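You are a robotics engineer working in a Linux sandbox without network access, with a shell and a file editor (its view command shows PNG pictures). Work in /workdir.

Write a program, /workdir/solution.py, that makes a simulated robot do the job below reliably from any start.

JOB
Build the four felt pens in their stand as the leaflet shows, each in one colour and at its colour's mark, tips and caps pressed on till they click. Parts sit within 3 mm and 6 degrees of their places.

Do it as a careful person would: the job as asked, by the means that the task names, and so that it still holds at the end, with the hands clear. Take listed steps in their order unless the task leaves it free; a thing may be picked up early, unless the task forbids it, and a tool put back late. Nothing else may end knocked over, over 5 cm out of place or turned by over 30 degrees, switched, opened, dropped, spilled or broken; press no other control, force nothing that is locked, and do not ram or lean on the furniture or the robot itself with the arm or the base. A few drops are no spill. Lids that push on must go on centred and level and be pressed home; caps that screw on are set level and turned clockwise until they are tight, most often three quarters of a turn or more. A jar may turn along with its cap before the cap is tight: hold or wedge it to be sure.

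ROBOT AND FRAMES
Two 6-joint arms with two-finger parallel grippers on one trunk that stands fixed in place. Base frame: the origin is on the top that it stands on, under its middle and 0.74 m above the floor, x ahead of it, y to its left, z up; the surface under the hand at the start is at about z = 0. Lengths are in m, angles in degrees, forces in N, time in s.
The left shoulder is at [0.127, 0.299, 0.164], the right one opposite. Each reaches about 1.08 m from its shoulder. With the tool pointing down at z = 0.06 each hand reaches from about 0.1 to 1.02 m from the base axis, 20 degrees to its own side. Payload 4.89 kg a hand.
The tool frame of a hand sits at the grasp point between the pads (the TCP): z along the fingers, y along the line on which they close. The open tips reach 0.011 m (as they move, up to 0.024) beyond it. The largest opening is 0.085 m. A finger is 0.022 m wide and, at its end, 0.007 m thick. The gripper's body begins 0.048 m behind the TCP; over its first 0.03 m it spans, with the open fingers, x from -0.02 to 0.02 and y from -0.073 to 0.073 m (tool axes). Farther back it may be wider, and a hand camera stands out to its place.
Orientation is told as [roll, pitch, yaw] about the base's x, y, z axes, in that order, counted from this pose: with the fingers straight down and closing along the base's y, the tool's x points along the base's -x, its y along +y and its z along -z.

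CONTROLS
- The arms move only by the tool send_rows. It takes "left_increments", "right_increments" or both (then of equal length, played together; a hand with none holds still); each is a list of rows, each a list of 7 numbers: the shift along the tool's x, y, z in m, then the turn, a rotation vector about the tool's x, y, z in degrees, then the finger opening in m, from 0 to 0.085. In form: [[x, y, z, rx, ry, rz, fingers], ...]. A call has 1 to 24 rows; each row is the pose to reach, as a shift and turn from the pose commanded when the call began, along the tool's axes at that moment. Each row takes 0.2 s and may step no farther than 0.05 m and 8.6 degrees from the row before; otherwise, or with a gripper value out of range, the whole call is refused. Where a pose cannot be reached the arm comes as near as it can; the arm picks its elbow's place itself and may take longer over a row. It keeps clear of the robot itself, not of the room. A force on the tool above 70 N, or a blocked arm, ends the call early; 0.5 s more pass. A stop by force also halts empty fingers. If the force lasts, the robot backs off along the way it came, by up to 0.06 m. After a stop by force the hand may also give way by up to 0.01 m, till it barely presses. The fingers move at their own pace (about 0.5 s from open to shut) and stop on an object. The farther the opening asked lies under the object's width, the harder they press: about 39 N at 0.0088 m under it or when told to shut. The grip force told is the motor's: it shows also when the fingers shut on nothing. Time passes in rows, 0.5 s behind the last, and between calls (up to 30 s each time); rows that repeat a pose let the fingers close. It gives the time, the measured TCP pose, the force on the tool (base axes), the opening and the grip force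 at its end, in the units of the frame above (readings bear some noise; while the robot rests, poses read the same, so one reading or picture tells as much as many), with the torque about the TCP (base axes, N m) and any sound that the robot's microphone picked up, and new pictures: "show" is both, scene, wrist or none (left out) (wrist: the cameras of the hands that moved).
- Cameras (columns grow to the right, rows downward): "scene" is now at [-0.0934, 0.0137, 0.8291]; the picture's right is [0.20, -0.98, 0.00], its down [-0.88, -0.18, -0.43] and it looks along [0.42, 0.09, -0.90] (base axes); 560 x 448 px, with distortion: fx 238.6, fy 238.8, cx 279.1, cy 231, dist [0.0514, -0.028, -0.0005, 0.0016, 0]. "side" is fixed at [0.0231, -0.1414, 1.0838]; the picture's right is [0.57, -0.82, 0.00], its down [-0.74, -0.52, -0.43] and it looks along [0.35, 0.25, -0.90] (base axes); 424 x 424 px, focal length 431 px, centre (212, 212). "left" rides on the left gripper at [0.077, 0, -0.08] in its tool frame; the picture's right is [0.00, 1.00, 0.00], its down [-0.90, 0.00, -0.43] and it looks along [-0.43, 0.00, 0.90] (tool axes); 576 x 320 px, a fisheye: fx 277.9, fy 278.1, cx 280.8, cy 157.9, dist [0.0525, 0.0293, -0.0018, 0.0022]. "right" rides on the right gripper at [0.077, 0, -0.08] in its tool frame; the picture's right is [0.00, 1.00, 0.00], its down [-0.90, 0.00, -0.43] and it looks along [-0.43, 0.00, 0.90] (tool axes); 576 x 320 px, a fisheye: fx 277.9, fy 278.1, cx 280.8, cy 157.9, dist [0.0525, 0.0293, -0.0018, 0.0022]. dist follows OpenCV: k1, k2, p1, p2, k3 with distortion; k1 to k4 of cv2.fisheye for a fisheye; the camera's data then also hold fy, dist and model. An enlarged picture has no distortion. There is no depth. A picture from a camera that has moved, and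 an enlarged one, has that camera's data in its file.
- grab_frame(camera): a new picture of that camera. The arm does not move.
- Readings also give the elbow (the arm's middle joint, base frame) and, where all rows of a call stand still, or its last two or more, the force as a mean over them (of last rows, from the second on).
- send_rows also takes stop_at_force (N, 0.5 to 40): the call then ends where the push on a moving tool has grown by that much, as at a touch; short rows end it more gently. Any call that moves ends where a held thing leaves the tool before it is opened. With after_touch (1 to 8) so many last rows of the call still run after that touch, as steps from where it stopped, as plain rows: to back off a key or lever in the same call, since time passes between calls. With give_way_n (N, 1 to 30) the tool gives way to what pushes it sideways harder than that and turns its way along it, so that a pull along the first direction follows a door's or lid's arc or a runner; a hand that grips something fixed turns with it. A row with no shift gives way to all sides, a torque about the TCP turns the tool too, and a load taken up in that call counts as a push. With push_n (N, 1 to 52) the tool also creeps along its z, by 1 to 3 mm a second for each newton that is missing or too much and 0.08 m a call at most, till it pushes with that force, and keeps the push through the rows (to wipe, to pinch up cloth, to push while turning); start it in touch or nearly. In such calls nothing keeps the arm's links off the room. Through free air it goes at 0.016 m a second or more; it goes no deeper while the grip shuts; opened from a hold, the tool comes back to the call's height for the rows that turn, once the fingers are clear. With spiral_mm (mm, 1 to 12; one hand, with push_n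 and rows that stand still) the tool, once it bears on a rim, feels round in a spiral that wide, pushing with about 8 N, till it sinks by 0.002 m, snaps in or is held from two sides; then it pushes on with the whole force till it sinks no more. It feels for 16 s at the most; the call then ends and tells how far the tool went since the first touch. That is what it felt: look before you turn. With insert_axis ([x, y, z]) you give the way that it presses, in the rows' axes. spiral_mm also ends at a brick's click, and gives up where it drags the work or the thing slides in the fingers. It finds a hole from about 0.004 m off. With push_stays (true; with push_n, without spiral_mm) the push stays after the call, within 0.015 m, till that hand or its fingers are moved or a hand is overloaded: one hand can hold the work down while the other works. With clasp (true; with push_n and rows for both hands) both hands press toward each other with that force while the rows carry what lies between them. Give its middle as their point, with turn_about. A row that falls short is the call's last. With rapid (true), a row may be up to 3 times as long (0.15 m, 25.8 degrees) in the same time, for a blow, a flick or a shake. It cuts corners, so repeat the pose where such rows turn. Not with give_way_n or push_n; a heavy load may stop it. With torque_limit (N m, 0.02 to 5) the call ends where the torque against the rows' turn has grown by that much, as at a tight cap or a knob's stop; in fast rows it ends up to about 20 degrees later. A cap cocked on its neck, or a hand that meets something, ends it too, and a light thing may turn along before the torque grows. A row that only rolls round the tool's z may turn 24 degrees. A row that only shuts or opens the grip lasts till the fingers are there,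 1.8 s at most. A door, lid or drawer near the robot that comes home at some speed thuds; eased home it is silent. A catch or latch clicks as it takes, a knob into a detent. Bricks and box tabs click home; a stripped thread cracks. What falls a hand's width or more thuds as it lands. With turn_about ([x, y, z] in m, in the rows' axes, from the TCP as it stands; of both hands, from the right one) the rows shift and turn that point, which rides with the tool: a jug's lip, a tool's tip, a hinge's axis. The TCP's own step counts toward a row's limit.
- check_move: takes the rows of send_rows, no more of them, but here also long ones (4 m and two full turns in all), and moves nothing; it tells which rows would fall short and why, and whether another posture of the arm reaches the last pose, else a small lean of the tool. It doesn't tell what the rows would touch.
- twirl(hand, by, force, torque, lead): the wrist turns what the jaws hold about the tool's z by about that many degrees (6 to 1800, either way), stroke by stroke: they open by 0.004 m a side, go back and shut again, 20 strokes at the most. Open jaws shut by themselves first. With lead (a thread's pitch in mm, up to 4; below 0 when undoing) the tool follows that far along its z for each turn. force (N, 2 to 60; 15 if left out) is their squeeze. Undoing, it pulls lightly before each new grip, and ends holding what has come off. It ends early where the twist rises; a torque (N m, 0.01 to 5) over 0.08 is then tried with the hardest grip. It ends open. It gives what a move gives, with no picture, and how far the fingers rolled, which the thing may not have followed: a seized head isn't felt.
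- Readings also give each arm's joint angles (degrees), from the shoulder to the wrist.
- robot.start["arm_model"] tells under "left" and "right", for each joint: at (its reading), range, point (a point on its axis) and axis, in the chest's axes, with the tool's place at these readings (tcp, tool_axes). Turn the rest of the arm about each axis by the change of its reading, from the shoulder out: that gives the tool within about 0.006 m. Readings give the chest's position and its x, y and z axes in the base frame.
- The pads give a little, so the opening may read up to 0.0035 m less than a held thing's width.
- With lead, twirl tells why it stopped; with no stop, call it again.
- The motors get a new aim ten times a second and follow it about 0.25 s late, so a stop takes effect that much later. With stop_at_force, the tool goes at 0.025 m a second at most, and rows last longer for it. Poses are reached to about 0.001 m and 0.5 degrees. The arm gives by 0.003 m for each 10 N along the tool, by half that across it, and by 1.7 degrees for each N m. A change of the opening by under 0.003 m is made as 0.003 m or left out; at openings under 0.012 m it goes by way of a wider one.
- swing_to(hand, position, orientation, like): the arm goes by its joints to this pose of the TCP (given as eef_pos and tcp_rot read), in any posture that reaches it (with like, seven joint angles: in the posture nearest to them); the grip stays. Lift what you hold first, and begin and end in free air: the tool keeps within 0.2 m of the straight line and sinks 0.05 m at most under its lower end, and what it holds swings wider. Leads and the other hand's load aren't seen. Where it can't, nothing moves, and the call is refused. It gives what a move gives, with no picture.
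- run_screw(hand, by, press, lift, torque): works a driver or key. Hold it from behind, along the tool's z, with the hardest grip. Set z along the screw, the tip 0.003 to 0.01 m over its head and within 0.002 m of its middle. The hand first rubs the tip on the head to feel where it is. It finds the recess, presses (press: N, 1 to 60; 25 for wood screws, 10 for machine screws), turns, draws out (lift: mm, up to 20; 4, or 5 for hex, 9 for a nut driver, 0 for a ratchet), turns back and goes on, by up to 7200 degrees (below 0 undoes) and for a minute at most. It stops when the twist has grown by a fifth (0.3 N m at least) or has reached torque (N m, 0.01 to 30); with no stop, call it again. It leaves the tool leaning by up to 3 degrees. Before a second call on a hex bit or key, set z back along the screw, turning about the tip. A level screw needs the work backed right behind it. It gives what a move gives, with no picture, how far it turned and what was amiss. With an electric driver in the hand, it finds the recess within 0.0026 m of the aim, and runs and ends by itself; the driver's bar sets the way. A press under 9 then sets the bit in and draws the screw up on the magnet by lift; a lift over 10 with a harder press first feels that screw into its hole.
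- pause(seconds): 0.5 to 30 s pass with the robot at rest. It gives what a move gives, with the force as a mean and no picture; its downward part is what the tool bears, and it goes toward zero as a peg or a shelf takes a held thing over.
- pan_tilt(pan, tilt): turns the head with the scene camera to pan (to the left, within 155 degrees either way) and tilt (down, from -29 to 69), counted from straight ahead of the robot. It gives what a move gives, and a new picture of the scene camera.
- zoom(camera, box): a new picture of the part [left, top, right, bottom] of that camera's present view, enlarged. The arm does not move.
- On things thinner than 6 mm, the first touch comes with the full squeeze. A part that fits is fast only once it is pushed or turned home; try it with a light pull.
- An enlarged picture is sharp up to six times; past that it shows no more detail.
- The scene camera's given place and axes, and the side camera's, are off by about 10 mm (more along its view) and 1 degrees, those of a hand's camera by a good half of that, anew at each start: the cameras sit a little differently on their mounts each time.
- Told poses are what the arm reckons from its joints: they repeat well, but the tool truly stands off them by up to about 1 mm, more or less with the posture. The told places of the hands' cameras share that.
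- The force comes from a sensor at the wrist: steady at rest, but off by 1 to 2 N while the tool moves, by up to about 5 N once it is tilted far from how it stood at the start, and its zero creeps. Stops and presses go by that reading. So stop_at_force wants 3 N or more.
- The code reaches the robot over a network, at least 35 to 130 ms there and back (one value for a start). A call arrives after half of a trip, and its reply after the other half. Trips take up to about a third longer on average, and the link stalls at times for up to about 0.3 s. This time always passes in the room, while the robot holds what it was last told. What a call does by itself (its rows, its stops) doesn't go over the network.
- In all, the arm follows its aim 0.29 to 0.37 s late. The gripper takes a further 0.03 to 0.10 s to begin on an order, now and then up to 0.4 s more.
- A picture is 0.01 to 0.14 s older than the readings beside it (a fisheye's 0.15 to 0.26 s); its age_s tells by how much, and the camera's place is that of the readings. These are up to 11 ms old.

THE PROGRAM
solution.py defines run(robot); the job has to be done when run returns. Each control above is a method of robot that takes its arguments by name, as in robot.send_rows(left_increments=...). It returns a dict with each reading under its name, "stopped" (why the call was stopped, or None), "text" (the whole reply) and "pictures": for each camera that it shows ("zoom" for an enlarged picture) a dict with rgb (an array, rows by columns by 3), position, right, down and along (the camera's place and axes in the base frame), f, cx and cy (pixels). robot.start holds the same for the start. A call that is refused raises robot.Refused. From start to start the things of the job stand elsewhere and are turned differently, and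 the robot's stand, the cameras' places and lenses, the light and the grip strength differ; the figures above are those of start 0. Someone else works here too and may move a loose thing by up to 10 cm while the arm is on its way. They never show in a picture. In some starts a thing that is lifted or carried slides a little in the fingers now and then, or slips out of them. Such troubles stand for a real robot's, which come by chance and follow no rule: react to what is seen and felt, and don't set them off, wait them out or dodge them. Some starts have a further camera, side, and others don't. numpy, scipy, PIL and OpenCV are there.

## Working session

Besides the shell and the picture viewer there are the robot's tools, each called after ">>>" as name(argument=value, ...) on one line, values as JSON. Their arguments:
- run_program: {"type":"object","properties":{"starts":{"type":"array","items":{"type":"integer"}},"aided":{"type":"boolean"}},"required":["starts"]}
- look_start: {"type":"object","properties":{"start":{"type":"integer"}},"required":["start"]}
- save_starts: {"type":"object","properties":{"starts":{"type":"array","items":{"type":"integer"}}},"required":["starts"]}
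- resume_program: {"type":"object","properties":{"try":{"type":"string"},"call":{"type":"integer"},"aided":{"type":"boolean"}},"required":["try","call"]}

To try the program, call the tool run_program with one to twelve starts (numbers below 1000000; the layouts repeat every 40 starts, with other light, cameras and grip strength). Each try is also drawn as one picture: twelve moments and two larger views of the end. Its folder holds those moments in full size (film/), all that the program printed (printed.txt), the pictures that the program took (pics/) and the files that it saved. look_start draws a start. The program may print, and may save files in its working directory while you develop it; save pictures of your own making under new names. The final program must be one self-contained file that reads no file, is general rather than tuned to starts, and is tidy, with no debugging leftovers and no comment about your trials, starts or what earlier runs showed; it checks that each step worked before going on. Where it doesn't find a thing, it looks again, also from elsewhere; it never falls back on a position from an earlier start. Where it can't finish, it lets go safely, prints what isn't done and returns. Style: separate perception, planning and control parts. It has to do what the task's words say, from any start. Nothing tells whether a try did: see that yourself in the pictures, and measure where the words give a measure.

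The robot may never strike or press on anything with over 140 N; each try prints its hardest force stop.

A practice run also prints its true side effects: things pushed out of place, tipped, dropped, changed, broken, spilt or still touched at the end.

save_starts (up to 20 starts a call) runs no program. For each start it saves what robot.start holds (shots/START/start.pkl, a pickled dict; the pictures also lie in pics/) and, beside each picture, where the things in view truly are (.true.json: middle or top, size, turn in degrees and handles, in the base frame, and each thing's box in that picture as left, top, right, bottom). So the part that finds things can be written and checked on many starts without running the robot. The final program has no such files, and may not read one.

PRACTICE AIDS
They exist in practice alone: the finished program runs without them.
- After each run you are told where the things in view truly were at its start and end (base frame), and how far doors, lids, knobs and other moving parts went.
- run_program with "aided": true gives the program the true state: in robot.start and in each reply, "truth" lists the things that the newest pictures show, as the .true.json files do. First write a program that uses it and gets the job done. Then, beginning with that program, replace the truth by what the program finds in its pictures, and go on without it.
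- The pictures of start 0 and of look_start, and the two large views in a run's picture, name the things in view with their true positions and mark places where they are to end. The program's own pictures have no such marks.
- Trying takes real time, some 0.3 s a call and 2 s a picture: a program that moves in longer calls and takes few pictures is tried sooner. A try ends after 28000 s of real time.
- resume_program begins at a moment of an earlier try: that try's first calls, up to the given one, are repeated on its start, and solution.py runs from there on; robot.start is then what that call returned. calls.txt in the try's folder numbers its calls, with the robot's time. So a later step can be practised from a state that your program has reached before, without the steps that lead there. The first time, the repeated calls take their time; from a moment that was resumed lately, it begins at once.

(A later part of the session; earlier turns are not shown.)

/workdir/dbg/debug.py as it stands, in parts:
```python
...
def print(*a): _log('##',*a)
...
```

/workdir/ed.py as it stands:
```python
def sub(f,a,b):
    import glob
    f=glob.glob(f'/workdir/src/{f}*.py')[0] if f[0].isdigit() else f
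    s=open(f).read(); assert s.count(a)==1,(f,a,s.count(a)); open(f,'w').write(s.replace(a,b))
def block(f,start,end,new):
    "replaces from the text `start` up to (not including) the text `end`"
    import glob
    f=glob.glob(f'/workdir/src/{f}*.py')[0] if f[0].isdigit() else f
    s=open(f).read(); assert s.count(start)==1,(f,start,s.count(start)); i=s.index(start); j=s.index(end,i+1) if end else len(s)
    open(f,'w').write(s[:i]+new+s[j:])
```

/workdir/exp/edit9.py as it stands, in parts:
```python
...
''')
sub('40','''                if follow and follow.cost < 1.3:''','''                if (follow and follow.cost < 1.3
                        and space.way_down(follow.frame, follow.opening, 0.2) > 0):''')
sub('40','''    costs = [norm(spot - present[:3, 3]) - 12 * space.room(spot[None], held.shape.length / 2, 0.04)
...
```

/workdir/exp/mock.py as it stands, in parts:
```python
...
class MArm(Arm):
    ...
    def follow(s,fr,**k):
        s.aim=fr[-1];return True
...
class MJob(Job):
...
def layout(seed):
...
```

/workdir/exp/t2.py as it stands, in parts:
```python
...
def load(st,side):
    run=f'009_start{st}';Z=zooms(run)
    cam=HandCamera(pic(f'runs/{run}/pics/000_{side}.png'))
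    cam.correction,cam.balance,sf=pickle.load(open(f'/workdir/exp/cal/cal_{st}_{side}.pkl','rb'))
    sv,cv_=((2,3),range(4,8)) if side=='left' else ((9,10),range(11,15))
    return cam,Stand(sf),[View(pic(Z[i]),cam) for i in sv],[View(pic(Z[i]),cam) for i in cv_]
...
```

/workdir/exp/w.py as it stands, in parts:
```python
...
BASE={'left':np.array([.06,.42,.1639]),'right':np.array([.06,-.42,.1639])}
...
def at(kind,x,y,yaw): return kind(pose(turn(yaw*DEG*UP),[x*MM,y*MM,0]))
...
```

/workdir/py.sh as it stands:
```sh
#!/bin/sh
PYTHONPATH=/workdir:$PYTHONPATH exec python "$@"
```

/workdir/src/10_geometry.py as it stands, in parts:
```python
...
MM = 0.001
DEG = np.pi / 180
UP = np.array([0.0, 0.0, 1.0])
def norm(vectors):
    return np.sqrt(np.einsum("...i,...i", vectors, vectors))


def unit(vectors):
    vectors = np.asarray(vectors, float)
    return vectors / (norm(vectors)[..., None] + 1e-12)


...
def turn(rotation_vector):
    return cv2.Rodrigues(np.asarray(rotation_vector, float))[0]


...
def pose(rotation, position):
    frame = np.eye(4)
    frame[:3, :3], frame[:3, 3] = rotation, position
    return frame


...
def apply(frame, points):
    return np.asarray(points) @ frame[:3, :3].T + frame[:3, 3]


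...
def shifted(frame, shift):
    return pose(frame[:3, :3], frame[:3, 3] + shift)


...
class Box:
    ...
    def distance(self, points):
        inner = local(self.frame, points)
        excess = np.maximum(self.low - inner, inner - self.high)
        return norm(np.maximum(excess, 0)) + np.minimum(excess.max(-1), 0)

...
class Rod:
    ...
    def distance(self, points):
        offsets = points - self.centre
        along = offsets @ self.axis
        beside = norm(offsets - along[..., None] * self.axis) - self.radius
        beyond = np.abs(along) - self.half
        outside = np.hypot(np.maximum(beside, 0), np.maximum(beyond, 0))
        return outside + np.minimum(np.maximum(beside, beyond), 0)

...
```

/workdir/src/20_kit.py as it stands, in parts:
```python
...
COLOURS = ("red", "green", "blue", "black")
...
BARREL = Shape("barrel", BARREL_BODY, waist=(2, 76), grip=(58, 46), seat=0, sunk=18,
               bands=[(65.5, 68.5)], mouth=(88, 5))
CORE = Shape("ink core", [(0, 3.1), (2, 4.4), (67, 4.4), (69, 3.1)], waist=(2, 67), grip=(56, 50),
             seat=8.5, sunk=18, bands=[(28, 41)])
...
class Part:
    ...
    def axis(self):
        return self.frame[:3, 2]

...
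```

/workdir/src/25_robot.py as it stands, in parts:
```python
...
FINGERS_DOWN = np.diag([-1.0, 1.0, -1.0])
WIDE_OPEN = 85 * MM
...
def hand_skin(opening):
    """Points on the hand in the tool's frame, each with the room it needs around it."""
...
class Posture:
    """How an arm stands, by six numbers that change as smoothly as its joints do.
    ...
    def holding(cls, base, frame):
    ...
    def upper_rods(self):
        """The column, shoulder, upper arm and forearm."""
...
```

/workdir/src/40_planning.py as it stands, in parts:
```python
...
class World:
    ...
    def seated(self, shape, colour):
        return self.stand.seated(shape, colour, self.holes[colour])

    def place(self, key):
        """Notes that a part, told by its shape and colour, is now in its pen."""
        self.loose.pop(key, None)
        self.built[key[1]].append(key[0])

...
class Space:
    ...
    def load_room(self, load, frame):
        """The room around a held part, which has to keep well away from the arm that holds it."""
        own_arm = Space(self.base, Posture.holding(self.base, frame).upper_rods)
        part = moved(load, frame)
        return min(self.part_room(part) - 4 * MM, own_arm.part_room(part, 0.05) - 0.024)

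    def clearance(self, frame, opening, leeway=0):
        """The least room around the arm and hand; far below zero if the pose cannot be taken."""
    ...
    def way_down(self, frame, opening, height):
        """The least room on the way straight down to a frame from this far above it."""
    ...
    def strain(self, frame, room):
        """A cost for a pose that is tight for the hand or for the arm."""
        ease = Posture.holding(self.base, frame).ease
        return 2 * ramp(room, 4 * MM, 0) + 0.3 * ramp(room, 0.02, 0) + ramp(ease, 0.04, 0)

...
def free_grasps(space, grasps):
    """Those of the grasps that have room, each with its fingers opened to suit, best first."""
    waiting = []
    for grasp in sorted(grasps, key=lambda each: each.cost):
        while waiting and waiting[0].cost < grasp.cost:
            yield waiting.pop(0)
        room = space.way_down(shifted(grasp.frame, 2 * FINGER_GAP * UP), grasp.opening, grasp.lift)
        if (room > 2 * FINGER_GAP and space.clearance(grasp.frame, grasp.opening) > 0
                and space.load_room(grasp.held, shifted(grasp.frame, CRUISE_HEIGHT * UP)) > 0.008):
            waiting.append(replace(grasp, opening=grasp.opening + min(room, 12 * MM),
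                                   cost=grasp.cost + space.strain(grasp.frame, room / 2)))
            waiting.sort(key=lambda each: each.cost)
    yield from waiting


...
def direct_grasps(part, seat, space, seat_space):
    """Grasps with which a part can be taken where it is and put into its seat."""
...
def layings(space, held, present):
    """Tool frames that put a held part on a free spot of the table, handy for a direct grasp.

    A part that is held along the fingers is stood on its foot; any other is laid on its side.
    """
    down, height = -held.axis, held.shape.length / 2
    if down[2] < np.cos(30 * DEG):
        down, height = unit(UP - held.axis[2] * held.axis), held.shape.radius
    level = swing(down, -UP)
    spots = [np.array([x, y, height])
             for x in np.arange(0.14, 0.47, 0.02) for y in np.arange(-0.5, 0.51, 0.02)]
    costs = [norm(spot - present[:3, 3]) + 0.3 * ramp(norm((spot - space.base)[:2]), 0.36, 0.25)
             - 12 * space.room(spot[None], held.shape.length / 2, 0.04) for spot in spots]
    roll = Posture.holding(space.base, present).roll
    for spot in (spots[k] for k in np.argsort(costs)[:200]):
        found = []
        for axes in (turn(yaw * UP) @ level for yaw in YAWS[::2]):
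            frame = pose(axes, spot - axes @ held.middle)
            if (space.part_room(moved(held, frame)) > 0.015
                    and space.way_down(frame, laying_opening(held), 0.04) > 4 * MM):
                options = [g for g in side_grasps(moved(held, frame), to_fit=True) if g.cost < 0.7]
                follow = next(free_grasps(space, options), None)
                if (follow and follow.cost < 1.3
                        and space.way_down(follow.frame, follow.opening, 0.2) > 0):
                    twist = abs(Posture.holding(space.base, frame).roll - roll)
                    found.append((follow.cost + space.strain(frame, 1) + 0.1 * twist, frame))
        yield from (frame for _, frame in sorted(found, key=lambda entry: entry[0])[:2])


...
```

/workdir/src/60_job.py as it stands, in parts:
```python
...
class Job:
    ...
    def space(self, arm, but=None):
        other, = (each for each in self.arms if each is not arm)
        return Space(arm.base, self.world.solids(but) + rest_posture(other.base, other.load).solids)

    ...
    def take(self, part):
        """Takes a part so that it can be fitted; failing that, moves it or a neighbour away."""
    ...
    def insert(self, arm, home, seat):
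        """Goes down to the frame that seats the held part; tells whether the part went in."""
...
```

```bash
cd /workdir && sed -n 59,86p runs/024_start29/log.txt | cut -c1-200; cat exp/rec.py; cat dev.py
```

```text
482s c271 z38 inspect green ink core [185.4 391.0 37.8] yaw 39 pitch 89.7 moved [0.0 0.0 0.0]
494s c277 z39   confirm left green ink core [-0.8 0.1 0.5] 0.94 tilt 45 open [20.8]
505s c284 z39 pick True left green ink core w [8.4] [43.5 -0.2 63.5][-0.71 0.01 -0.71]
514s c289 z40   held 0.88 foot [1.5 0.8 -1.3] tilt [-0.2 0.8 0.2]
514s c289 z40   seat [288.6 140.8 12.3] stand 0.80 [-0.0 0.6 0.3] pen 0.66 [0.8 -0.3 0.0]
522s c292 z40 insert True green ink core off [0.2 -0.2 31.2] F [-1.7 -0.5 0.1]
537s c301 z41   stop: stopped in row 6 (left hand): the force on the tool changed by as much as was asked; the commanded pose now li
538s c302 z41   gap [0.5] F [0.2 0.1 0.5] stand 0.87 [0.2 -0.3 -0.6]
540s c303 z41 DONE green ink core 0
540s c303 z41 inspect blue ink core [178.4 335.5 38.3] yaw 41 pitch 89.8 moved [0.0 0.0 0.0]
551s c309 z42   confirm left blue ink core [-1.0 0.0 0.2] 0.93 tilt 45 open [20.8]
563s c316 z42 pick True left blue ink core w [8.4] [44.1 -0.5 63.8][-0.71 0.00 -0.71]
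573s c319 z42 ## LEANT ['the left upper arm leant on something, up to 9 N']
580s c323 z43   held 0.75 foot [2.4 -0.4 -3.8] tilt [-0.0 2.4 0.0]
580s c323 z43   seat [131.9 157.4 11.9] stand 0.74 [-0.3 -0.8 0.1] pen 0.85 [-0.6 0.1 0.0]
588s c326 z43 insert True blue ink core off [0.4 -0.3 31.3] F [2.5 0.4 1.5]
606s c336 z44   stop: stopped in row 6 (left hand): the force on the tool changed by as much as was asked; the commanded pose now li
607s c337 z44   gap [0.8] F [-0.1 0.2 0.4] stand 0.92 [0.5 0.5 -0.6]
609s c338 z44 DONE blue ink core 0
609s c338 z44 inspect black ink core [192.6 446.6 37.6] yaw 27 pitch 89.8 moved [0.0 0.0 0.0]
623s c345 z45   confirm left black ink core [-1.0 -0.4 0.4] 0.87 tilt 45 open [20.8]
634s c352 z45 pick True left black ink core w [8.4] [43.6 0.7 63.8][-0.70 -0.00 -0.71]
642s c357 z46   held 0.87 foot [0.8 0.7 -1.1] tilt [0.1 0.5 -0.1]
642s c357 z46   seat [184.1 152.6 12.1] stand 0.78 [-0.5 0.9 1.0] pen 0.74 [-0.1 -0.2 -0.1]
650s c360 z46 insert True black ink core off [0.2 -0.3 31.3] F [0.0 -0.2 0.1]
668s c370 z47   stop: stopped in row 6 (left hand): the force on the tool changed by as much as was asked; the commanded pose now li
669s c371 z47   gap [0.2] F [-0.3 -0.2 0.3] stand 0.95 [0.2 -0.8 -0.4]
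671s c372 z47 DONE black ink core 0
import pickle,sys
st,rec=pickle.load(open(f'/workdir/runs/{sys.argv[1]}/rec.pkl','rb'))
a,b=int(sys.argv[2]),int(sys.argv[3])
for i,(n,kw,r) in enumerate(rec,1):
    if a<=i<=b:
        print(i,n,{k:(len(v),[round(x,4) for x in v[-1]]) if 'increments' in k else v for k,v in kw.items()})
        print('    ',(r if isinstance(r,str) else r['text'].replace('\n',' | '))[:int(sys.argv[4]) if len(sys.argv)>4 else 900])
import glob,json,pickle,sys,time,types
import numpy as np,cv2
S=types.ModuleType('S');sys.modules['S']=S
for f in sorted(glob.glob('/workdir/src/*.py')): exec(compile(open(f).read(),f,'exec'),S.__dict__)
globals().update({k:v for k,v in S.__dict__.items() if not k.startswith('__')})
np.set_printoptions(precision=1,suppress=True,linewidth=170)
def pic(f):
    p=json.load(open(f.replace('.png','.json')));p['rgb']=cv2.imread(f)[:,:,::-1].copy();return p
def zooms(run): return sorted(glob.glob(f'/workdir/runs/{run}/pics/*zoom.png'),key=lambda f:int(f.split('/')[-1].split('_')[0]))
def truth(st):
    seen={}
    for f in glob.glob(f'/workdir/shots/{st%40}/pics/*.true.json'):
        for t in json.load(open(f))['things']: seen[(t['name'],tuple(t['centre']))]=t
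    return list(seen.values())
def draw(view,things,out=None,scale=1,screens=()):
    im=cv2.resize(np.clip(view.raw[...,::-1],0,255).astype(np.uint8),None,fx=scale,fy=scale,interpolation=cv2.INTER_CUBIC)
    for t in things:
        if t is None: continue
        p,_=t.outline(local(t.frame,view.eye));p=apply(t.frame,p);p=p[view.sees(p,screens)]
        for u in (view.project(p)+.5)*scale-.5: cv2.circle(im,(int(round(u[0])),int(round(u[1]))),0,(255,0,255),-1)
    if out: cv2.imwrite(out,im)
    return im
import re
class Run:
    "views of a logged run under its calibration"
    def __init__(s,name):
        s.name=name;s.start,s.rec=pickle.load(open(f'/workdir/runs/{name}/rec.pkl','rb'));s.files=zooms(name)
        s.cams={k:HandCamera(s.start['pictures'][k]) for k in('left','right')};s.z=[];last={}
        for n,kw,r in s.rec:
            if isinstance(r,str): continue
            if n=='zoom': s.z.append((kw['camera'],r['pictures']['zoom'],last))
            elif 't' in r: last=r
        L=[l for l in open(f'/workdir/runs/{name}/log.txt') if ' calib ' in l and 'None' not in l]
        for l in L:
            side=s.z[int(l.split()[2][1:])][0]
            _,t,r=[np.array(x.split(),float) for x in re.findall(r'\[(.*?)\]',l)];s.cams[side].correction=pose(turn(r*DEG),t*MM)
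        s.o=int(' walls ' in open(f'/workdir/runs/{name}/log.txt').read())
        for k,c in s.cams.items(): c.set_balance([s.view(i) for i in range(s.o,8+s.o) if s.z[i][0]==k])
    def tool(s,i):
        side,p,r=s.z[i];return pose(Rotation.from_euler('xyz',r[side+'_tcp_rot'],degrees=True).as_matrix()@FINGERS_DOWN,r[side+'_eef_pos'])
    def view(s,i):
        side,p,r=s.z[i];return View({**p,'rgb':cv2.imread(s.files[i])[:,:,::-1].copy()},s.cams[side],finger_boxes(s.tool(i),r[side+'_grip_width']+MM))
def sheet(ims,out='/workdir/pics/m.png',cols=3,w=512):
    ims=[cv2.resize(i,(w,int(w*i.shape[0]/i.shape[1])),interpolation=cv2.INTER_AREA) for i in ims];h=max(i.shape[0] for i in ims)
    ims=[np.pad(i,((0,h-i.shape[0]),(0,0),(0,0))) for i in ims];ims+=[ims[0]*0]*(-len(ims)%cols)
    cv2.imwrite(out,np.vstack([np.hstack(ims[k:k+cols]) for k in range(0,len(ims),cols)]))
```

```bash
cd /workdir && sed -n '/^class Rod/,/^class /p' src/10_geometry.py | head -50; cat > exp/t41.py <<'EOF'
import sys;sys.path.insert(0,'/workdir/exp')
from w import *
st,rec=pickle.load(open('runs/024_start29/rec.pkl','rb'))
def seg(p,a,b):
    t=np.clip((p-a)@(b-a)/((b-a)@(b-a)),0,1);return norm(p-a-t[:,None]*(b-a))
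def show(c0,c1,foot,axis):
  last=None
  for i,(n,kw,r) in enumerate(rec,1):
    if c0<i<=c1 and n=='send_rows':
        f0=pose(Rotation.from_euler('xyz',last['left_tcp_rot'],degrees=True).as_matrix()@FINGERS_DOWN,last['left_eef_pos'])
        print(i,'leant' in r['text'],r['t']-last['t'],len(kw['left_increments']))
        o=[]
        for row in kw['left_increments']:
            f=f0@pose(turn(np.array(row[3:6])*DEG),row[:3]);P=Posture.holding(BASE['left'],f)
            pts=apply(f,np.array(foot)*MM+np.linspace(0,.069,20)[:,None]*unit(np.array(axis)))
            b=BASE['left'];ua=P.upper_rods[2]
            d1=(seg(pts,b+.038*P.inward,b+.158*P.inward)-.06).min()-.00425
            d2=(seg(pts,ua.centre-ua.half*ua.axis+.004*P.inward,ua.centre+ua.half*ua.axis+.004*P.inward)-.05).min()-.00425
            m=[(q.distance(pts).min()-.00425)*1e3 for q in P.upper_rods]
            o.append(f'{d1*1e3:.0f}/{d2*1e3:.0f}/m{min(m):.0f}')
        print('  ',*o)
    if not isinstance(r,str) and 't' in r: last=r
show(283,289,[43.5,-.2,63.5],[-.71,0,-.71])
show(315,323,[44.1,-.5,63.8],[-.71,0,-.71])
show(351,357,[43.6,.7,63.8],[-.71,0,-.71])
EOF
OMP_NUM_THREADS=1 ./py.sh exp/t41.py
```

```text
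class Rod:
    """A solid cylinder between two points."""

    def __init__(self, start, end, radius):
        start, end = np.asarray(start, float), np.asarray(end, float)
        self.centre, self.axis = (start + end) / 2, unit(end - start)
        self.half, self.radius = norm(end - start) / 2, radius
        self.extent = np.hypot(self.half, radius)

    def distance(self, points):
        offsets = points - self.centre
        along = offsets @ self.axis
        beside = norm(offsets - along[..., None] * self.axis) - self.radius
        beyond = np.abs(along) - self.half
        outside = np.hypot(np.maximum(beside, 0), np.maximum(beyond, 0))
        return outside + np.minimum(np.maximum(beside, beyond), 0)

    def hides(self, eye, points):
        nearest = norm(self.centre - eye) + np.linspace(-self.extent, self.extent, 15)
        depths = np.minimum(nearest, norm(points - eye)[:, None] - MM)
        probes = eye + unit(points - eye)[:, None] * depths[..., None]
        return self.distance(probes).min(1) < -0.3 * MM

    def spine(self, spacing):
        """Points along the axis: balls of the rod's radius about them stand for the rod."""
        reach = max(self.half - self.radius / 2, 0)
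        steps = np.linspace(-reach, reach, int(2 * reach / spacing) + 2)
        return self.centre + steps[:, None] * self.axis


284 False 2.0 6
   87/129/m49 84/126/m49 80/123/m49 78/122/m49 73/118/m49 69/114/m49
286 False 5.0 20
   61/108/m49 59/107/m49 59/107/m49 65/112/m53 70/117/m58 77/123/m64 84/130/m70 92/138/m77 102/147/m85 112/157/m95 124/168/m106 137/180/m118 150/193/m131 165/207/m145 179/222/m160 194/236/m174 208/250/m188 222/264/m198 235/277/m198 246/289/m199
287 False 2.800000000000068 10
   258/300/m199 267/310/m200 275/318/m201 282/326/m202 289/332/m203 294/338/m203 299/343/m204 304/348/m204 304/348/m206 304/348/m207
316 False 1.8999999999999773 6
   98/132/m65 95/129/m65 92/127/m65 90/125/m65 85/121/m65 81/117/m65
318 False 5.2000000000000455 20
   75/112/m65 73/111/m65 73/111/m65 72/108/m65 70/105/m65 69/101/m66 68/98/m66 66/94/m66 64/90/m64 62/86/m62 60/82/m60 57/78/m57 55/74/m55 52/69/m52 49/65/m49 45/60/m45 42/56/m42 39/51/m39 35/47/m35 32/43/m32
319 True 4.699999999999932 20
   29/39/m29 26/36/m26 23/33/m23 20/30/m20 18/28/m18 16/26/m16 14/24/m14 13/23/m13 13/23/m13 12/22/m12 12/22/m12 12/21/m12 12/22/m12 12/22/m12 13/23/m13 13/23/m13 15/25/m15 16/26/m16 18/28/m18 20/31/m20
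320 False 4.800000000000068 20
   24/34/m24 27/38/m27 30/42/m30 34/46/m34 38/50/m38 42/55/m42 46/60/m45 50/65/m49 54/69/m53 59/74/m56 63/79/m59 67/83/m62 71/88/m65 75/92/m68 78/96/m70 82/100/m73 85/104/m76 89/108/m78 92/111/m81 95/114/m83
321 False 1.3999999999999773 3
   97/117/m85 97/117/m85 97/117/m85
352 False 2.0 6
   95/141/m55 91/138/m55 88/136/m55 86/134/m55 81/130/m55 77/127/m54
354 False 5.0 20
   70/121/m54 68/120/m54 68/120/m54 72/123/m58 77/127/m63 82/132/m68 88/137/m74 95/143/m81 103/150/m88 112/158/m97 122/166/m107 133/176/m118 144/186/m128 155/196/m139 166/206/m150 177/216/m161 187/225/m171 196/234/m180 204/241/m188 211/248/m195
355 False 2.0 6
   218/254/m201 223/259/m201 228/264/m201 232/268/m200 232/268/m201 232/267/m201
```

```bash
cd /workdir && cat > exp/t42.py <<'EOF'
import sys;sys.path.insert(0,'/workdir/exp')
from mock import *
def parts(P):
    points, rooms = (values[::-5] for values in hand_skin(WIDE_OPEN));hand=apply(P.frame,points)
    return np.array([P.span-.155,P.reach-.118,.2*(171*DEG-abs(P.roll)),*((rod.distance(hand)-rooms).min()-gap for rod,gap in zip(P.upper_rods,(0,0,.047,.005))),*(rod.distance(P.wrist_points).min()-.055 for rod in P.upper_rods[:3])])*1e3
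for seed,c in((1003,'green'),(1003,'blue')):
    w=layout(seed)
    for k in COLOURS: w.place((BARREL,k))
    j=MJob(w);p=w.loose[CORE,c];a=j.arms[0]
    for g in direct_grasps(p,w.seated(CORE,c),j.space(a,p.key),j.space(a,c)):
        P=Posture.holding(a.base,g.frame);print('grasp',round(g.cost,2),round(np.arcsin(-g.held.axis[0])/DEG),P.values/[DEG,MM,MM,DEG,DEG,DEG],[round(Posture.holding(a.base,shifted(g.frame,h*UP)).ease*1e3) for h in np.arange(0,.2,.025)])
    j.take(p);sp=j.space(a)
    for h in np.arange(0,.2,.02):
        f=shifted(a.aim,h*UP);P=Posture.holding(a.base,f)
        print(round(f[2,3]*1e3),'foot',round(apply(f,a.load.at(0))[2]*1e3),parts(P),round(sp.clearance(f,.0085,.002)*1e3),round(sp.load_room(a.load,f)*1e3))
EOF
OMP_NUM_THREADS=1 ./py.sh exp/t42.py
```

```text
grasp 1.18 45 [   5.2  262.1   80.3  -39.2   24.1 -153.5] [26, 13, -2, -10, -5, 5, 17, 29]
grasp 1.52 55 [   2.   293.3   80.4  -50.5   25.7 -160.3] [29, 13, 1, -3, 3, 11, 19, 29]
grasp 1.55 55 [  11.4  298.5   80.4  -52.    21.4 -164.1] [24, 9, -4, -7, -2, 6, 15, 24]
grasp 1.9 45 [ -11.2  236.    80.3  -33.4   32.2 -141.1] [5, 5, 3, 4, 5, 5, 8, 25]
grasp 2.47 45 [  -3.2  251.7   80.3  -36.7   28.1 -147.7] [17, 14, 3, -3, 2, 12, 18, 34]
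grasp 2.49 -45 [-11.2 236.   80.3 -33.4  32.2  38.9] [6, 6, 3, 4, 6, 7, 8, 25]
grasp 2.9 55 [ -15.9  266.5   80.4  -45.7   34.8 -150.9] [6, 6, 6, 6, 6, 6, 11, 25]
grasp 3.08 -45 [ -3.2 251.7  80.3 -36.7  28.1  32.3] [17, 10, 1, -3, 2, 12, 20, 34]
123 foot 47 [112.7 144.1  61.2  29.8  16.1   1.5  71.9  79.3  81.7  98.4] 20 11
143 foot 67 [127.5 144.1  61.2  29.8  14.1  -7.5  70.4  79.4  87.1 103.3] -1000 11
163 foot 87 [142.9 144.1  61.2  29.8  17.1  -9.7  69.2  81.5  94.3 110.2] -1000 11
183 foot 107 [158.9 144.1  61.2  29.8  23.2  -3.8  68.3  86.4 103.2 118.5] -1000 11
203 foot 127 [175.2 144.1  61.2  29.8  30.    4.6  67.6  93.9 113.4 127.6] 20 11
223 foot 147 [192.  144.1  61.2  29.8  40.3  13.6  67.1 103.6 124.9 137. ] 20 11
243 foot 167 [209.1 144.1  61.2  35.5  53.   22.9  66.9 115.  137.4 146.8] 20 11
263 foot 187 [226.5 144.1  61.2  48.9  65.8  32.5  66.8 128.  150.9 156.6] 20 11
283 foot 207 [244.1 144.1  61.2  63.1  80.3  42.1  66.7 142.1 165.1 166.5] 20 11
303 foot 227 [261.9 144.1  61.2  78.9  96.   51.5  66.2 157.2 180.  176.1] 20 11
grasp 0.99 45 [  42.7  273.3   80.3  -41.5   19.2 -159.6] [30, 13, -3, -10, -6, 5, 16, 27]
grasp 0.99 45 [  33.9  269.    80.3  -39.7   23.2 -154.6] [30, 15, 1, -6, -2, 9, 20, 31]
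grasp 1.16 45 [  25.6  259.3   80.3  -37.2   27.4 -148.8] [24, 17, 6, 0, 5, 14, 25, 37]
grasp 1.38 55 [  30.9  300.1   80.4  -50.8   24.9 -161.1] [31, 15, 4, 1, 7, 14, 22, 31]
grasp 1.52 55 [  21.9  290.1   80.4  -48.8   29.5 -156.7] [25, 20, 10, 7, 12, 19, 27, 37]
grasp 1.54 45 [  17.7  244.    80.3  -33.9   31.5 -142.2] [12, 12, 10, 9, 12, 12, 13, 30]
grasp 1.62 55 [  40.2  304.5   80.4  -52.3   20.4 -164.9] [21, 12, 0, -3, 3, 10, 18, 21]
grasp 1.72 -45 [ 33.9 269.   80.3 -39.7  23.2  25.4] [25, 10, 1, -6, -2, 9, 20, 31]
grasp 1.75 -45 [ 42.7 273.3  80.3 -41.5  19.2  20.4] [24, 9, -3, -10, -6, 5, 16, 28]
grasp 1.8 -45 [ 25.6 259.3  80.3 -37.2  27.4  31.2] [22, 13, 4, 0, 5, 14, 25, 37]
grasp 1.91 55 [  49.9  303.2   80.4  -53.3   16.2 -168.3] [10, 10, -3, -6, -6, 1, 9, 10]
grasp 1.92 55 [  13.2  274.4   80.4  -46.1   34.1 -151.7] [13, 13, 13, 13, 13, 13, 16, 29]
grasp 2.06 35 [  46.5  234.5   81.   -30.8   17.5 -153.3] [16, 10, -4, -18, -17, -4, 10, 24]
grasp 2.11 -45 [ 17.7 244.   80.3 -33.9  31.5  37.8] [13, 13, 10, 9, 12, 13, 15, 26]
grasp 2.17 35 [  38.6  230.4   81.   -28.7   21.  -146.8] [11, 10, -2, -14, -13, 0, 14, 28]
grasp 2.29 35 [  31.2  221.1   81.   -25.9   24.5 -139.5] [6, 7, -1, -8, -6, 6, 17, 31]
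grasp 2.46 35 [  24.5  206.5   81.   -22.1   27.8 -131.1] [2, 3, -1, 0, 2, 8, 11, 30]
123 foot 47 [124.5 155.3  39.7  49.4  23.5   1.   79.   88.1  86.8 101.1] 20 16
143 foot 67 [138.9 155.3  39.7  49.4  21.7  -8.1  78.   88.2  92.1 106. ] -1000 16
163 foot 87 [154.  155.3  39.7  49.4  24.5 -10.3  77.3  90.2  99.2 112.9] -1000 16
183 foot 107 [169.6 155.3  39.7  49.4  27.   -4.4  76.8  94.8 107.8 120.8] -1000 16
203 foot 127 [185.6 155.3  39.7  49.4  33.5   3.9  76.5 101.9 117.9 129.3] 20 16
223 foot 147 [202.  155.3  39.7  49.4  43.5  12.8  75.9 111.1 129.1 138.3] 20 16
243 foot 167 [218.8 155.3  39.7  53.   56.2  22.   75.2 122.1 141.4 147.5] 20 16
263 foot 187 [235.9 155.3  39.7  63.1  69.4  30.9  74.6 134.6 154.7 156.9] 20 16
283 foot 207 [253.3 155.3  39.7  75.3  83.5  39.7  74.  148.2 168.7 166.2] 20 16
303 foot 227 [270.9 155.3  39.7  89.6  98.9  48.5  73.6 162.9 183.5 175.3] 20 16
```

```bash
cd /workdir && cat > /tmp/e.py <<'EOF'
from ed import *
sub('40','''            waiting.append(replace(grasp, opening=grasp.opening + min(room, 12 * MM),
                                   cost=grasp.cost + space.strain(grasp.frame, room / 2)))
''','''            hemmed_in = space.way_down(grasp.frame, grasp.opening, 0.2) < 0
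            cost = grasp.cost + space.strain(grasp.frame, room / 2) + 3 * hemmed_in
            waiting.append(replace(grasp, opening=grasp.opening + min(room, 12 * MM), cost=cost))
''')
sub('40','''                if (follow and follow.cost < 1.3
                        and space.way_down(follow.frame, follow.opening, 0.2) > 0):
''','''                if follow and follow.cost < 1.3:
''')
EOF
./py.sh /tmp/e.py
export OMP_NUM_THREADS=1; (./py.sh exp/mock.py 1000 1008 > /tmp/m1.txt & ./py.sh exp/mock.py 1008 1016 > /tmp/m2.txt; wait); cat /tmp/m1.txt /tmp/m2.txt | cut -c1-420
```

```text
1000 27s L L L L L L L L rollL L L RlayR Rt Rt Rt Lt
1001 31s L L L L later FAIL( there is no room to take the green ink core [123.  409.   38.5] 0 board [ 165. -205.]) L L FAIL( there is no room to take the red ink core [123.  353.   38.5] 0 board [ 165. -205.]) L RlayR L RlayR Rttt RlayRt Rt Rt
1002 26s L L L L L L L L R RlayR RlayR R RlayRt Rtt RlayRt Rt
1003 23s L L L L L L L L R rollR RlayL R Rt Rt Rtt Rt
1004 28s L L L L L L L L R R R rollrollrollR Rtt Rt LlayRt Rtt
1005 24s L L L L L L L L L rollR R R Rt LlayLtt Rt Rt
1006 22s L L L L L L L L RlayR L L RlayR Ltt Lt Rtt Lt
1007 24s L L L L L L L L L R R RlayL Rt RlayLtt Rt Ltt
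1008 18s L L L L L L L L R L R L Rt Rt Rtt Rt
1009 22s L L L L L L L L RlayR rollRlayL L R Rt Rt Lt Rtt
1010 33s L L L L L L L L RlayL R RlayL RlayL Rt RlayRt Rt Rt
1011 21s L L L L L L L L L R R R Rt Lt Rt Rt
1012 24s L L L L L L L L L RlayR L R Rt Rt RelayRt Rt
1013 23s L L L L L L L L L L RlayR RlayR Rt Rt Rt Lt
1014 25s L L L L L L L L L RlayR R R Rt RlayRt Rt Lt
1015 20s L L L L L L L L RlayR RlayR R LlayR Rt Lt Rt Rt
```

```bash
cd /workdir && export OMP_NUM_THREADS=1; (./py.sh exp/mock.py 0 22 > /tmp/m1.txt & ./py.sh exp/mock.py 22 44 > /tmp/m2.txt; wait); cat /tmp/m1.txt /tmp/m2.txt | cut -c1-300
```

```text
0 10s R RlayR R R Lt Rt Rt Rt
1 11s R R R L Rtt Rt Rt Lt
2 13s R RlayR RlayL R Rt Rtt Lt Rt
3 14s L L R L RlayLt RelayRt Rtt Rt
4 15s RlayR rollrollRlayR R R Rt Rt Rt Rtt
5 16s L R R rollLlayL Lt Rt RlayRt Rt
6 10s R L R R Rt Rt Lt Lt
7 11s R R R RlayR Rtt Rt Rt Rt
8 12s RlayR RlayR L L Rt Rtt Rt Rt
9 16s R RlayR LlayR R Lt RlayRt Rtt Lt
10 14s RlayR R rollR R RelayRt Rt Rt Rtt
11 13s rollRlayR L R R Rt Rt Rt Rt
12 11s rollR R R R Rt Rt Rt Rt
13 15s R LlayL R LlayL Rt RlayRt RelayRt Lt
14 12s rollR R L R Rt Rt Rt Rt
15 12s L R rollrollR R Rt Rt Rt Rt
16 14s RlayR L RlayR RlayR Rt Rt Rt Rt
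17 14s R L L R Rt Rt Lt RelayRt
18 20s later L R RlayR RlayR Lt Rt Rt Lt
19 13s L R RlayR rollR Rt Rt Rt Lt
20 10s R R R R Rt Rt Rt Rt
21 10s L L RlayR R Rt Rt Rt Rt
22 11s L R R R Rt RlayRt Lt Rt
23 11s RlayR R RlayR R Rt Rt Rt Rt
24 13s R R L R Rt Rt Rt RelayRt
25 15s R R R RlayL Rt Rt RlayRt Lt
26 18s later R R L R Ltt Rt Rt Rt
27 10s RlayR RlayR R R Rt Rtt Rt Rt
28 11s R R R RlayR Rt Rt Rtt Rt
29 12s RlayR R R L Rt Rt Lt Rtt
30 10s L RlayR R R Rt Rt Rt Rt
31 13s L R R L Rtt Rt RelayRt Rt
32 17s R RlayL L RlayR RelayRt Rtt Rt Rt
33 16s R R R rollrollrollL Lt Lt RlayRtt Rt
34 11s L R RlayR R Rt Rt Rt Rtt
35 15s L R R RlayR Rt Rt Rt Lt
36 12s RlayR R R L RlayRt Rt Rt Rt
37 13s RlayR L R L RelayRt Rt RlayRt Rt
38 11s R L L R Rtt Lt Rt Rt
39 14s R rollL rollR R Rt Rtt Rt Rt
40 15s RlayR R R R Rt Rt Rtt Rt
41 12s R L RlayR R Rt RlayRt Rt RelayRtt
42 11s R R L R Lt Rt Rt Rt
43 11s R R R RlayR Rt Rt Rt Rt
```

```bash
cd /workdir && cat src/10_geometry.py | sed -n 1,135p; cat src/20_kit.py
```

```text
"""Builds four felt pens in their stand: all barrels, then ink cores, tips and caps.

The file has five parts: geometry, the model of the kit and the robot, perception, planning
and control; the job at the end ties them together. Lengths are in m, angles in radians.
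"""
import itertools
from dataclasses import dataclass, replace
from functools import cached_property, lru_cache

import cv2
import numpy as np
from scipy.optimize import least_squares, linear_sum_assignment
from scipy.spatial.transform import Rotation

# ======================================================================================
# Geometry
# ======================================================================================

MM = 0.001
DEG = np.pi / 180
UP = np.array([0.0, 0.0, 1.0])


def norm(vectors):
    return np.sqrt(np.einsum("...i,...i", vectors, vectors))


def unit(vectors):
    vectors = np.asarray(vectors, float)
    return vectors / (norm(vectors)[..., None] + 1e-12)


def heading(angle):
    """The level direction at this angle from x."""
    return np.stack([np.cos(angle), np.sin(angle), np.zeros_like(angle)], axis=-1)


def bearing(vector):
    return np.arctan2(vector[1], vector[0])


def wrap(angle):
    return (angle + np.pi) % (2 * np.pi) - np.pi


def angle_between(a, b):
    return np.arctan2(norm(np.cross(a, b)), np.dot(a, b))


def ramp(values, zero, one):
    return np.clip((values - zero) / (one - zero), 0, 1)


def turn(rotation_vector):
    return cv2.Rodrigues(np.asarray(rotation_vector, float))[0]


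def turn_vector(rotation):
    return Rotation.from_matrix(rotation).as_rotvec()


def swing(a, b):
    """The least rotation that takes direction a to direction b."""
    axis = np.cross(a, b)
    if norm(axis) < 1e-9:
        axis = np.cross(a, np.eye(3)[np.argmin(np.abs(a))])
    return turn(unit(axis) * angle_between(a, b))


def pose(rotation, position):
    frame = np.eye(4)
    frame[:3, :3], frame[:3, 3] = rotation, position
    return frame


def inverse(frame):
    return pose(frame[:3, :3].T, -frame[:3, 3] @ frame[:3, :3])


def apply(frame, points):
    return np.asarray(points) @ frame[:3, :3].T + frame[:3, 3]


def local(frame, points):
    return (np.asarray(points) - frame[:3, 3]) @ frame[:3, :3]


def shifted(frame, shift):
    return pose(frame[:3, :3], frame[:3, 3] + shift)


def turned(frame, rotation, pivot):
    return pose(rotation @ frame[:3, :3], pivot + rotation @ (frame[:3, 3] - pivot))


def around(point, radius):
    """Six points that mark a ball."""
    return point + radius * np.vstack([np.eye(3), -np.eye(3)])


def moved(thing, frame):
    """A thing whose frame is given within another frame, as seen from outside that one."""
    return replace(thing, frame=frame @ thing.frame)


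class Box:
    """A solid between two corners given in a frame."""

    def __init__(self, frame, corner, opposite):
        self.frame = frame
        self.low, self.high = np.minimum(corner, opposite), np.maximum(corner, opposite)
        self.centre = apply(frame, (self.low + self.high) / 2)
        self.extent = norm(self.high - self.low) / 2

    def distance(self, points):
        inner = local(self.frame, points)
        excess = np.maximum(self.low - inner, inner - self.high)
        return norm(np.maximum(excess, 0)) + np.minimum(excess.max(-1), 0)

    def hides(self, eye, points):
        start = local(self.frame, eye)
        way = local(self.frame, points) - start + 1e-12
        crossings = np.array([(self.low - start) / way, (self.high - start) / way])
        enter, leave = crossings.min(0).max(-1), crossings.max(0).min(-1)
        return (enter < leave) & (leave > 0) & (enter < 0.998)

    def skin(self, spacing):
        """Points that cover the surface."""
        ticks = [np.linspace(a, b, int(np.ceil((b - a) / spacing)) + 1)
                 for a, b in zip(self.low, self.high)]
        grid = np.stack(np.meshgrid(*ticks), -1).reshape(-1, 3)
        return apply(self.frame, grid[((grid == self.low) | (grid == self.high)).any(1)])


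class Rod:
# ======================================================================================
# Model of the kit
# ======================================================================================

COLOURS = ("red", "green", "blue", "black")
OUTLINE_STEP = 1.2 * MM


class Shape:
    """A round part, measured in mm from its foot, the end that points down in the pen.

    profile: (height, radius) of its corners; waist: the stretch that fingers can hold;
    grip: where the pads should begin, and may begin at the lowest, when it is fitted;
    seat: its foot's height in the pen; sunk: how deep it stands in its holder; bands: white
    stretches; mouth: (height, radius) of its bore; clip: how far its clip stands out, and
    between which heights.
    """

    def __init__(self, name, profile, waist, grip, seat, sunk=0, bands=(), mouth=(0, 0),
                 clip=(0, 0, 0)):
        self.name = name
        self.heights, self.radii = np.array([(0, 0), *profile, (profile[-1][0], 0)]).T * MM
        self.length, self.radius = self.heights[-1], self.radii.max()
        self.waist, self.grip = np.array(waist) * MM, np.array(grip) * MM
        self.seat, self.sunk = seat * MM, sunk * MM
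        self.clip, *self.clip_span = np.array(clip) * MM
        self.bands = np.reshape(bands, (-1, 2)) * MM
        self.mouth = np.array(mouth) * MM

    def radius_at(self, heights):
        return np.interp(heights, self.heights[1:-1], self.radii[1:-1], left=0, right=0)

    @cached_property
    def surface(self):
        """Points and normals spread over the coloured surface."""
        around = heading(np.linspace(0, 2 * np.pi, 16, endpoint=False))
        points, normals = [], []
        for k, (rise, swell) in enumerate(zip(np.diff(self.heights), np.diff(self.radii))):
            count = int(np.hypot(rise, swell) / (2.5 * MM)) + 1
            for share in (np.arange(count) + 0.5) / count:
                height, radius = self.heights[k] + share * rise, self.radii[k] + share * swell
                bore = height == self.mouth[0] and radius < 1.05 * self.mouth[1]
                if not (bore or any(low - MM < height < high + MM for low, high in self.bands)):
                    points.append(radius * around + height * UP)
                    normals.append(unit(rise * around - swell * UP))
        return np.vstack(points), np.vstack(normals)

    def outline(self, eye):
        """Points and tangents of the edges seen from an eye, all in the part's own frame.

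        The flanks along a clip are left out, as it may stand out on either side.
        """
        far, toward = np.hypot(eye[0], eye[1]) + 1e-9, bearing(eye)
        rises, swells = np.diff(self.heights), np.diff(self.radii)
        points, tangents = [], []

        def faces(k, angles):
            return (rises[k] * (far * np.cos(angles) - self.radii[k])
                    > swells[k] * (eye[2] - self.heights[k]))

        def add_ring(height, radius, seen):
            angles = np.linspace(-np.pi, np.pi, int(6.3 * radius / OUTLINE_STEP) + 6, False)
            angles = angles[seen(angles)] + toward
            points.append(radius * heading(angles) + height * UP)
            tangents.append(heading(angles + np.pi / 2))

        for k, (rise, swell) in enumerate(zip(rises, swells)):
            height, radius = self.heights[k], self.radii[k]
            if k > 0:
                add_ring(height, radius, lambda a: faces(k - 1, a) != faces(k, a))
            cosine = (radius + swell * (eye[2] - height) / max(rise, 1e-9)) / far
            if abs(cosine) < 1:
                count = int(np.hypot(rise, swell) / OUTLINE_STEP) + 1
                shares = (np.arange(count) + 0.5) / count
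                shares = shares[np.searchsorted(self.clip_span, height + shares * rise) != 1]
                for out in heading(toward + np.arccos(cosine) * np.array([-1, 1])):
                    flank = swell * out + rise * UP
                    points.append(radius * out + height * UP + shares[:, None] * flank)
                    tangents.append(np.tile(unit(flank), (len(shares), 1)))
        for height in self.bands.ravel():
            radius = self.radius_at(height)
            add_ring(height, radius, lambda a: far * np.cos(a) - radius > 0.2 * norm(eye))
        if self.mouth[1] and (eye[2] > self.mouth[0]) == (self.mouth[0] > 0):
            if abs(eye[2] - self.mouth[0]) > 0.25 * far:
                add_ring(*self.mouth, np.isfinite)
        points, tangents = np.vstack(points), np.vstack(tangents)
        probes = points + np.geomspace(0.5, 80, 14)[:, None, None] * MM * unit(eye - points)
        covered = (norm(probes[..., :2]) < self.radius_at(probes[..., 2]) - 0.05 * MM).any(0)
        return points[~covered], tangents[~covered]


BARREL_BODY = [(0, 6.7), (2, 8.5), (76, 8.5), (76, 7), (87, 7), (88, 6.2)]
TIP_HEAD = [(9, 6.7), (22, 6.7), (31, 2.6), (33.5, 2.4), (33.5, 1.6), (36, 1.5), (39, 0.5)]

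BARREL = Shape("barrel", BARREL_BODY, waist=(2, 76), grip=(58, 46), seat=0, sunk=18,
               bands=[(65.5, 68.5)], mouth=(88, 5))
CORE = Shape("ink core", [(0, 3.1), (2, 4.4), (67, 4.4), (69, 3.1)], waist=(2, 67), grip=(56, 50),
             seat=8.5, sunk=18, bands=[(28, 41)])
TIP = Shape("tip", [(0, 2.8), (1.7, 4.25), (9, 4.25)] + TIP_HEAD, waist=(9, 22), grip=(12, 11),
            seat=79, sunk=9, bands=[(31, 33.5)])
CAP = Shape("cap", [(0, 9.4), (46, 9.4), (49, 8.4), (50, 6.4)], waist=(0, 46), grip=(26, 11),
            seat=76, mouth=(0, 7.4), clip=(2.6, 11, 45))
TIPPED = Shape("barrel with tip", BARREL_BODY + [(79 + h, r) for h, r in TIP_HEAD], waist=(2, 76),
               grip=(58, 46), seat=0, bands=[(65.5, 68.5), (110, 112.5)])
STEPS = (BARREL, CORE, TIP, CAP)


@dataclass(frozen=True, eq=False)
class Part:
    """A round part; its frame has the origin at the foot and z along the axis."""

    shape: Shape
    colour: str
    frame: np.ndarray

    def __str__(self):
        return f"{self.colour} {self.shape.name}"

    @property
    def key(self):
        return self.shape, self.colour

    @property
    def axis(self):
        return self.frame[:3, 2]

    @property
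    def middle(self):
        return self.at(self.shape.length / 2)

    @property
    def top(self):
        return self.at(self.shape.length)

    @property
    def upright(self):
        return abs(self.axis[2]) > 0.95

    def overlaps(self, other):
        spine = np.array([self.at(share * self.shape.length) for share in (0.15, 0.4, 0.6, 0.8)])
        return any(solid.distance(spine).min() < 0 for solid in other.solids)

    def is_under(self, point):
        return norm((point - self.middle)[:2]) < 0.01

    def at(self, height):
        return self.frame[:3, 3] + height * self.axis

    def outline(self, eye):
        return self.shape.outline(eye)

    @cached_property
    def solids(self):
        """The part as a few cylinders."""
        shape = self.shape
        cuts = [0, shape.length]
        if shape is TIP:
            cuts = [0, *shape.waist, shape.waist[1] + 5 * MM, shape.bands[0, 0], shape.length]
        return [Rod(self.at(a), self.at(b), shape.radius_at(a + 0.2 * (b - a)) + shape.clip / 2)
                for a, b in zip(cuts, cuts[1:])]


@dataclass(frozen=True, eq=False)
class Block:
    """A wooden block; its frame has the origin under its middle and x along its length."""

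    frame: np.ndarray
    size = np.zeros(3)
    holds = ()

    @property
    def middle(self):
        return apply(self.frame, self.size[2] * UP)

    @cached_property
    def solids(self):
        return [Box(self.frame, self.size * [-0.5, -0.5, 0], self.size * [0.5, 0.5, 1])]

    @property
    def rim(self):
        return apply(self.frame, self.outline(UP)[0])

    @property
    def slots(self):
        """Each kind of part that it holds, standing in each of its places."""
        spots = apply(self.frame, np.vstack([self.row(56 * MM, y * MM) for y in (-32, 32)]))
        return [Part(shape, "", pose(np.eye(3), spot - shape.sunk * UP))
                for shape in self.holds for spot in spots]

    @classmethod
    def row(cls, pitch, y):
        """Four evenly spaced spots on the top, in the block's own frame."""
        return np.array([[(k - 1.5) * pitch, y, cls.size[2]] for k in range(4)])

    @staticmethod
    def rectangle(middle, size, counts, share):
        """Points and tangents on this share of each side of a rectangle."""
        points, tangents = [], []
        for along, sign in itertools.product((0, 1), (-1, 1)):
            offsets = np.zeros((counts[along], 3))
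            offsets[:, along] = np.linspace(-share, share, counts[along]) * size[along] / 2
            offsets[:, 1 - along] = sign * size[1 - along] / 2
            points.append(middle + offsets)
            tangents.append(np.tile(np.eye(3)[along], (counts[along], 1)))
        return np.vstack(points), np.vstack(tangents)

    def outline(self, eye):
        return self.rectangle(self.size[2] * UP, self.size, (40, 24), 0.95)

    @classmethod
    def pattern(cls, x, y):
        """Seen from above: 1 where there is bare wood, -1 where there must be none."""
        outside = np.maximum(np.abs(x) - cls.size[0] / 2, np.abs(y) - cls.size[1] / 2)
        return np.where(outside < 0, 1.0, -1.0 * (outside < 12 * MM))


class Rack(Block):
    """Holds the barrels and ink cores."""

    size = np.array([230, 130, 22]) * MM
    holds = (BARREL, CORE)


class Board(Block):
    """Has a row of holes for the tips and a row of pegs for the caps."""

    size = np.array([230, 130, 16]) * MM
    holds = (TIP, CAP)

    @property
    def holes(self):
        return apply(self.frame, self.row(56 * MM, -32 * MM))

    @property
    def pegs(self):
        return apply(self.frame, self.row(56 * MM, 32 * MM))

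    @cached_property
    def solids(self):
        slab = Box(self.frame, self.size * [-0.5, -0.5, 0], self.size * [0.5, 0.5, 1])
        return [slab] + [Rod(peg, peg + 10.5 * MM * UP, 6.6 * MM) for peg in self.pegs]


class Stand(Block):
    """Has a row of holes, each with a coloured mark on its -y side."""

    size = np.array([212, 76, 30]) * MM
    pitch, hole_y, hole_radius, hole_depth = 52 * MM, 8 * MM, 9 * MM, 26 * MM
    mark_y, mark_size = -24 * MM, np.array([34, 14.2]) * MM

    @property
    def holes(self):
        return apply(self.frame, self.row(self.pitch, self.hole_y))

    @property
    def marks(self):
        return apply(self.frame, self.row(self.pitch, self.mark_y))

    @property
    def slots(self):
        return [self.seated(BARREL, "", hole) for hole in range(4)]

    @property
    def prints(self):
        """The space in which its coloured marks could be mistaken for parts."""
        half = np.array([self.size[0] / 2, 8 * MM, 12 * MM])
        middles = np.array([[0, self.mark_y, self.size[2]], [0, -self.size[1] / 2 + 4 * MM, 0.015]])
        return [Box(self.frame, middle - half, middle + half) for middle in middles]

    def seated(self, shape, colour, hole):
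        """A part as it sits in the finished pen in a hole."""
        foot = self.holes[hole] + (shape.seat - self.hole_depth) * UP
        return Part(shape, colour, pose(np.eye(3), foot))

    def outline(self, eye):
        angles = np.linspace(0, 2 * np.pi, 20, endpoint=False)
        edges = [(hole + self.hole_radius * heading(angles), heading(angles + np.pi / 2))
                 for hole in self.row(self.pitch, self.hole_y)]
        edges += [self.rectangle(mark, self.mark_size, (10, 6), 0.55)
                  for mark in self.row(self.pitch, self.mark_y)]
        edges.append(self.rectangle(self.size[2] * UP, self.size, (24, 10), 0.95))
        return tuple(np.vstack(half) for half in zip(*edges))

    @classmethod
    def pattern(cls, x, y):
        beside = np.abs(np.abs(np.abs(x) - cls.pitch) - cls.pitch / 2)
        mark = (beside < cls.mark_size[0] / 2) & (np.abs(y - cls.mark_y) < cls.mark_size[1] / 2)
        hole = np.hypot(beside, y - cls.hole_y) < cls.hole_radius
        return np.where(mark | hole, -3.0, super().pattern(x, y))


def ground_height(points, blocks, margin=0.0):
    """The height of the table or block under each point; blocks count as wider by `margin`."""
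    flat = np.reshape(points, (-1, 3))
    height = np.zeros(len(flat))
    for block in blocks:
        x, y = np.abs(block.frame[:3, :2].T @ flat.T + inverse(block.frame)[:2, 3:]) - margin
        over = (x < block.size[0] / 2) & (y < block.size[1] / 2)
        height = np.maximum(height, over * block.size[2])
    return height.reshape(np.shape(points)[:-1])


@dataclass(frozen=True, eq=False)
class Leaflet:
    """The propped-up sheet; its frame has the origin mid its lower edge and x to its back."""

    frame: np.ndarray
    width, slant, lean = 0.42, 0.33, 36 * DEG

    @cached_property
    def solids(self):
        sheet = self.frame @ pose(turn([0, self.lean, 0]), np.zeros(3))
        return [Box(sheet, [-0.005, -self.width / 2 - 0.02, 0],
                    [0.2, self.width / 2 + 0.02, self.slant])]

    @classmethod
    def pattern(cls, x, y):
        """Seen from above: 1 along its lower edge, -1 on the table before and beside that."""
        outside = np.maximum(-x - 5 * MM, np.abs(y) - cls.width / 2)
        return np.where(outside < 0, 1.0, -1.0 * (outside < 20 * MM) * (1 + 8 * (x > -5 * MM))) * (x < 0)
```

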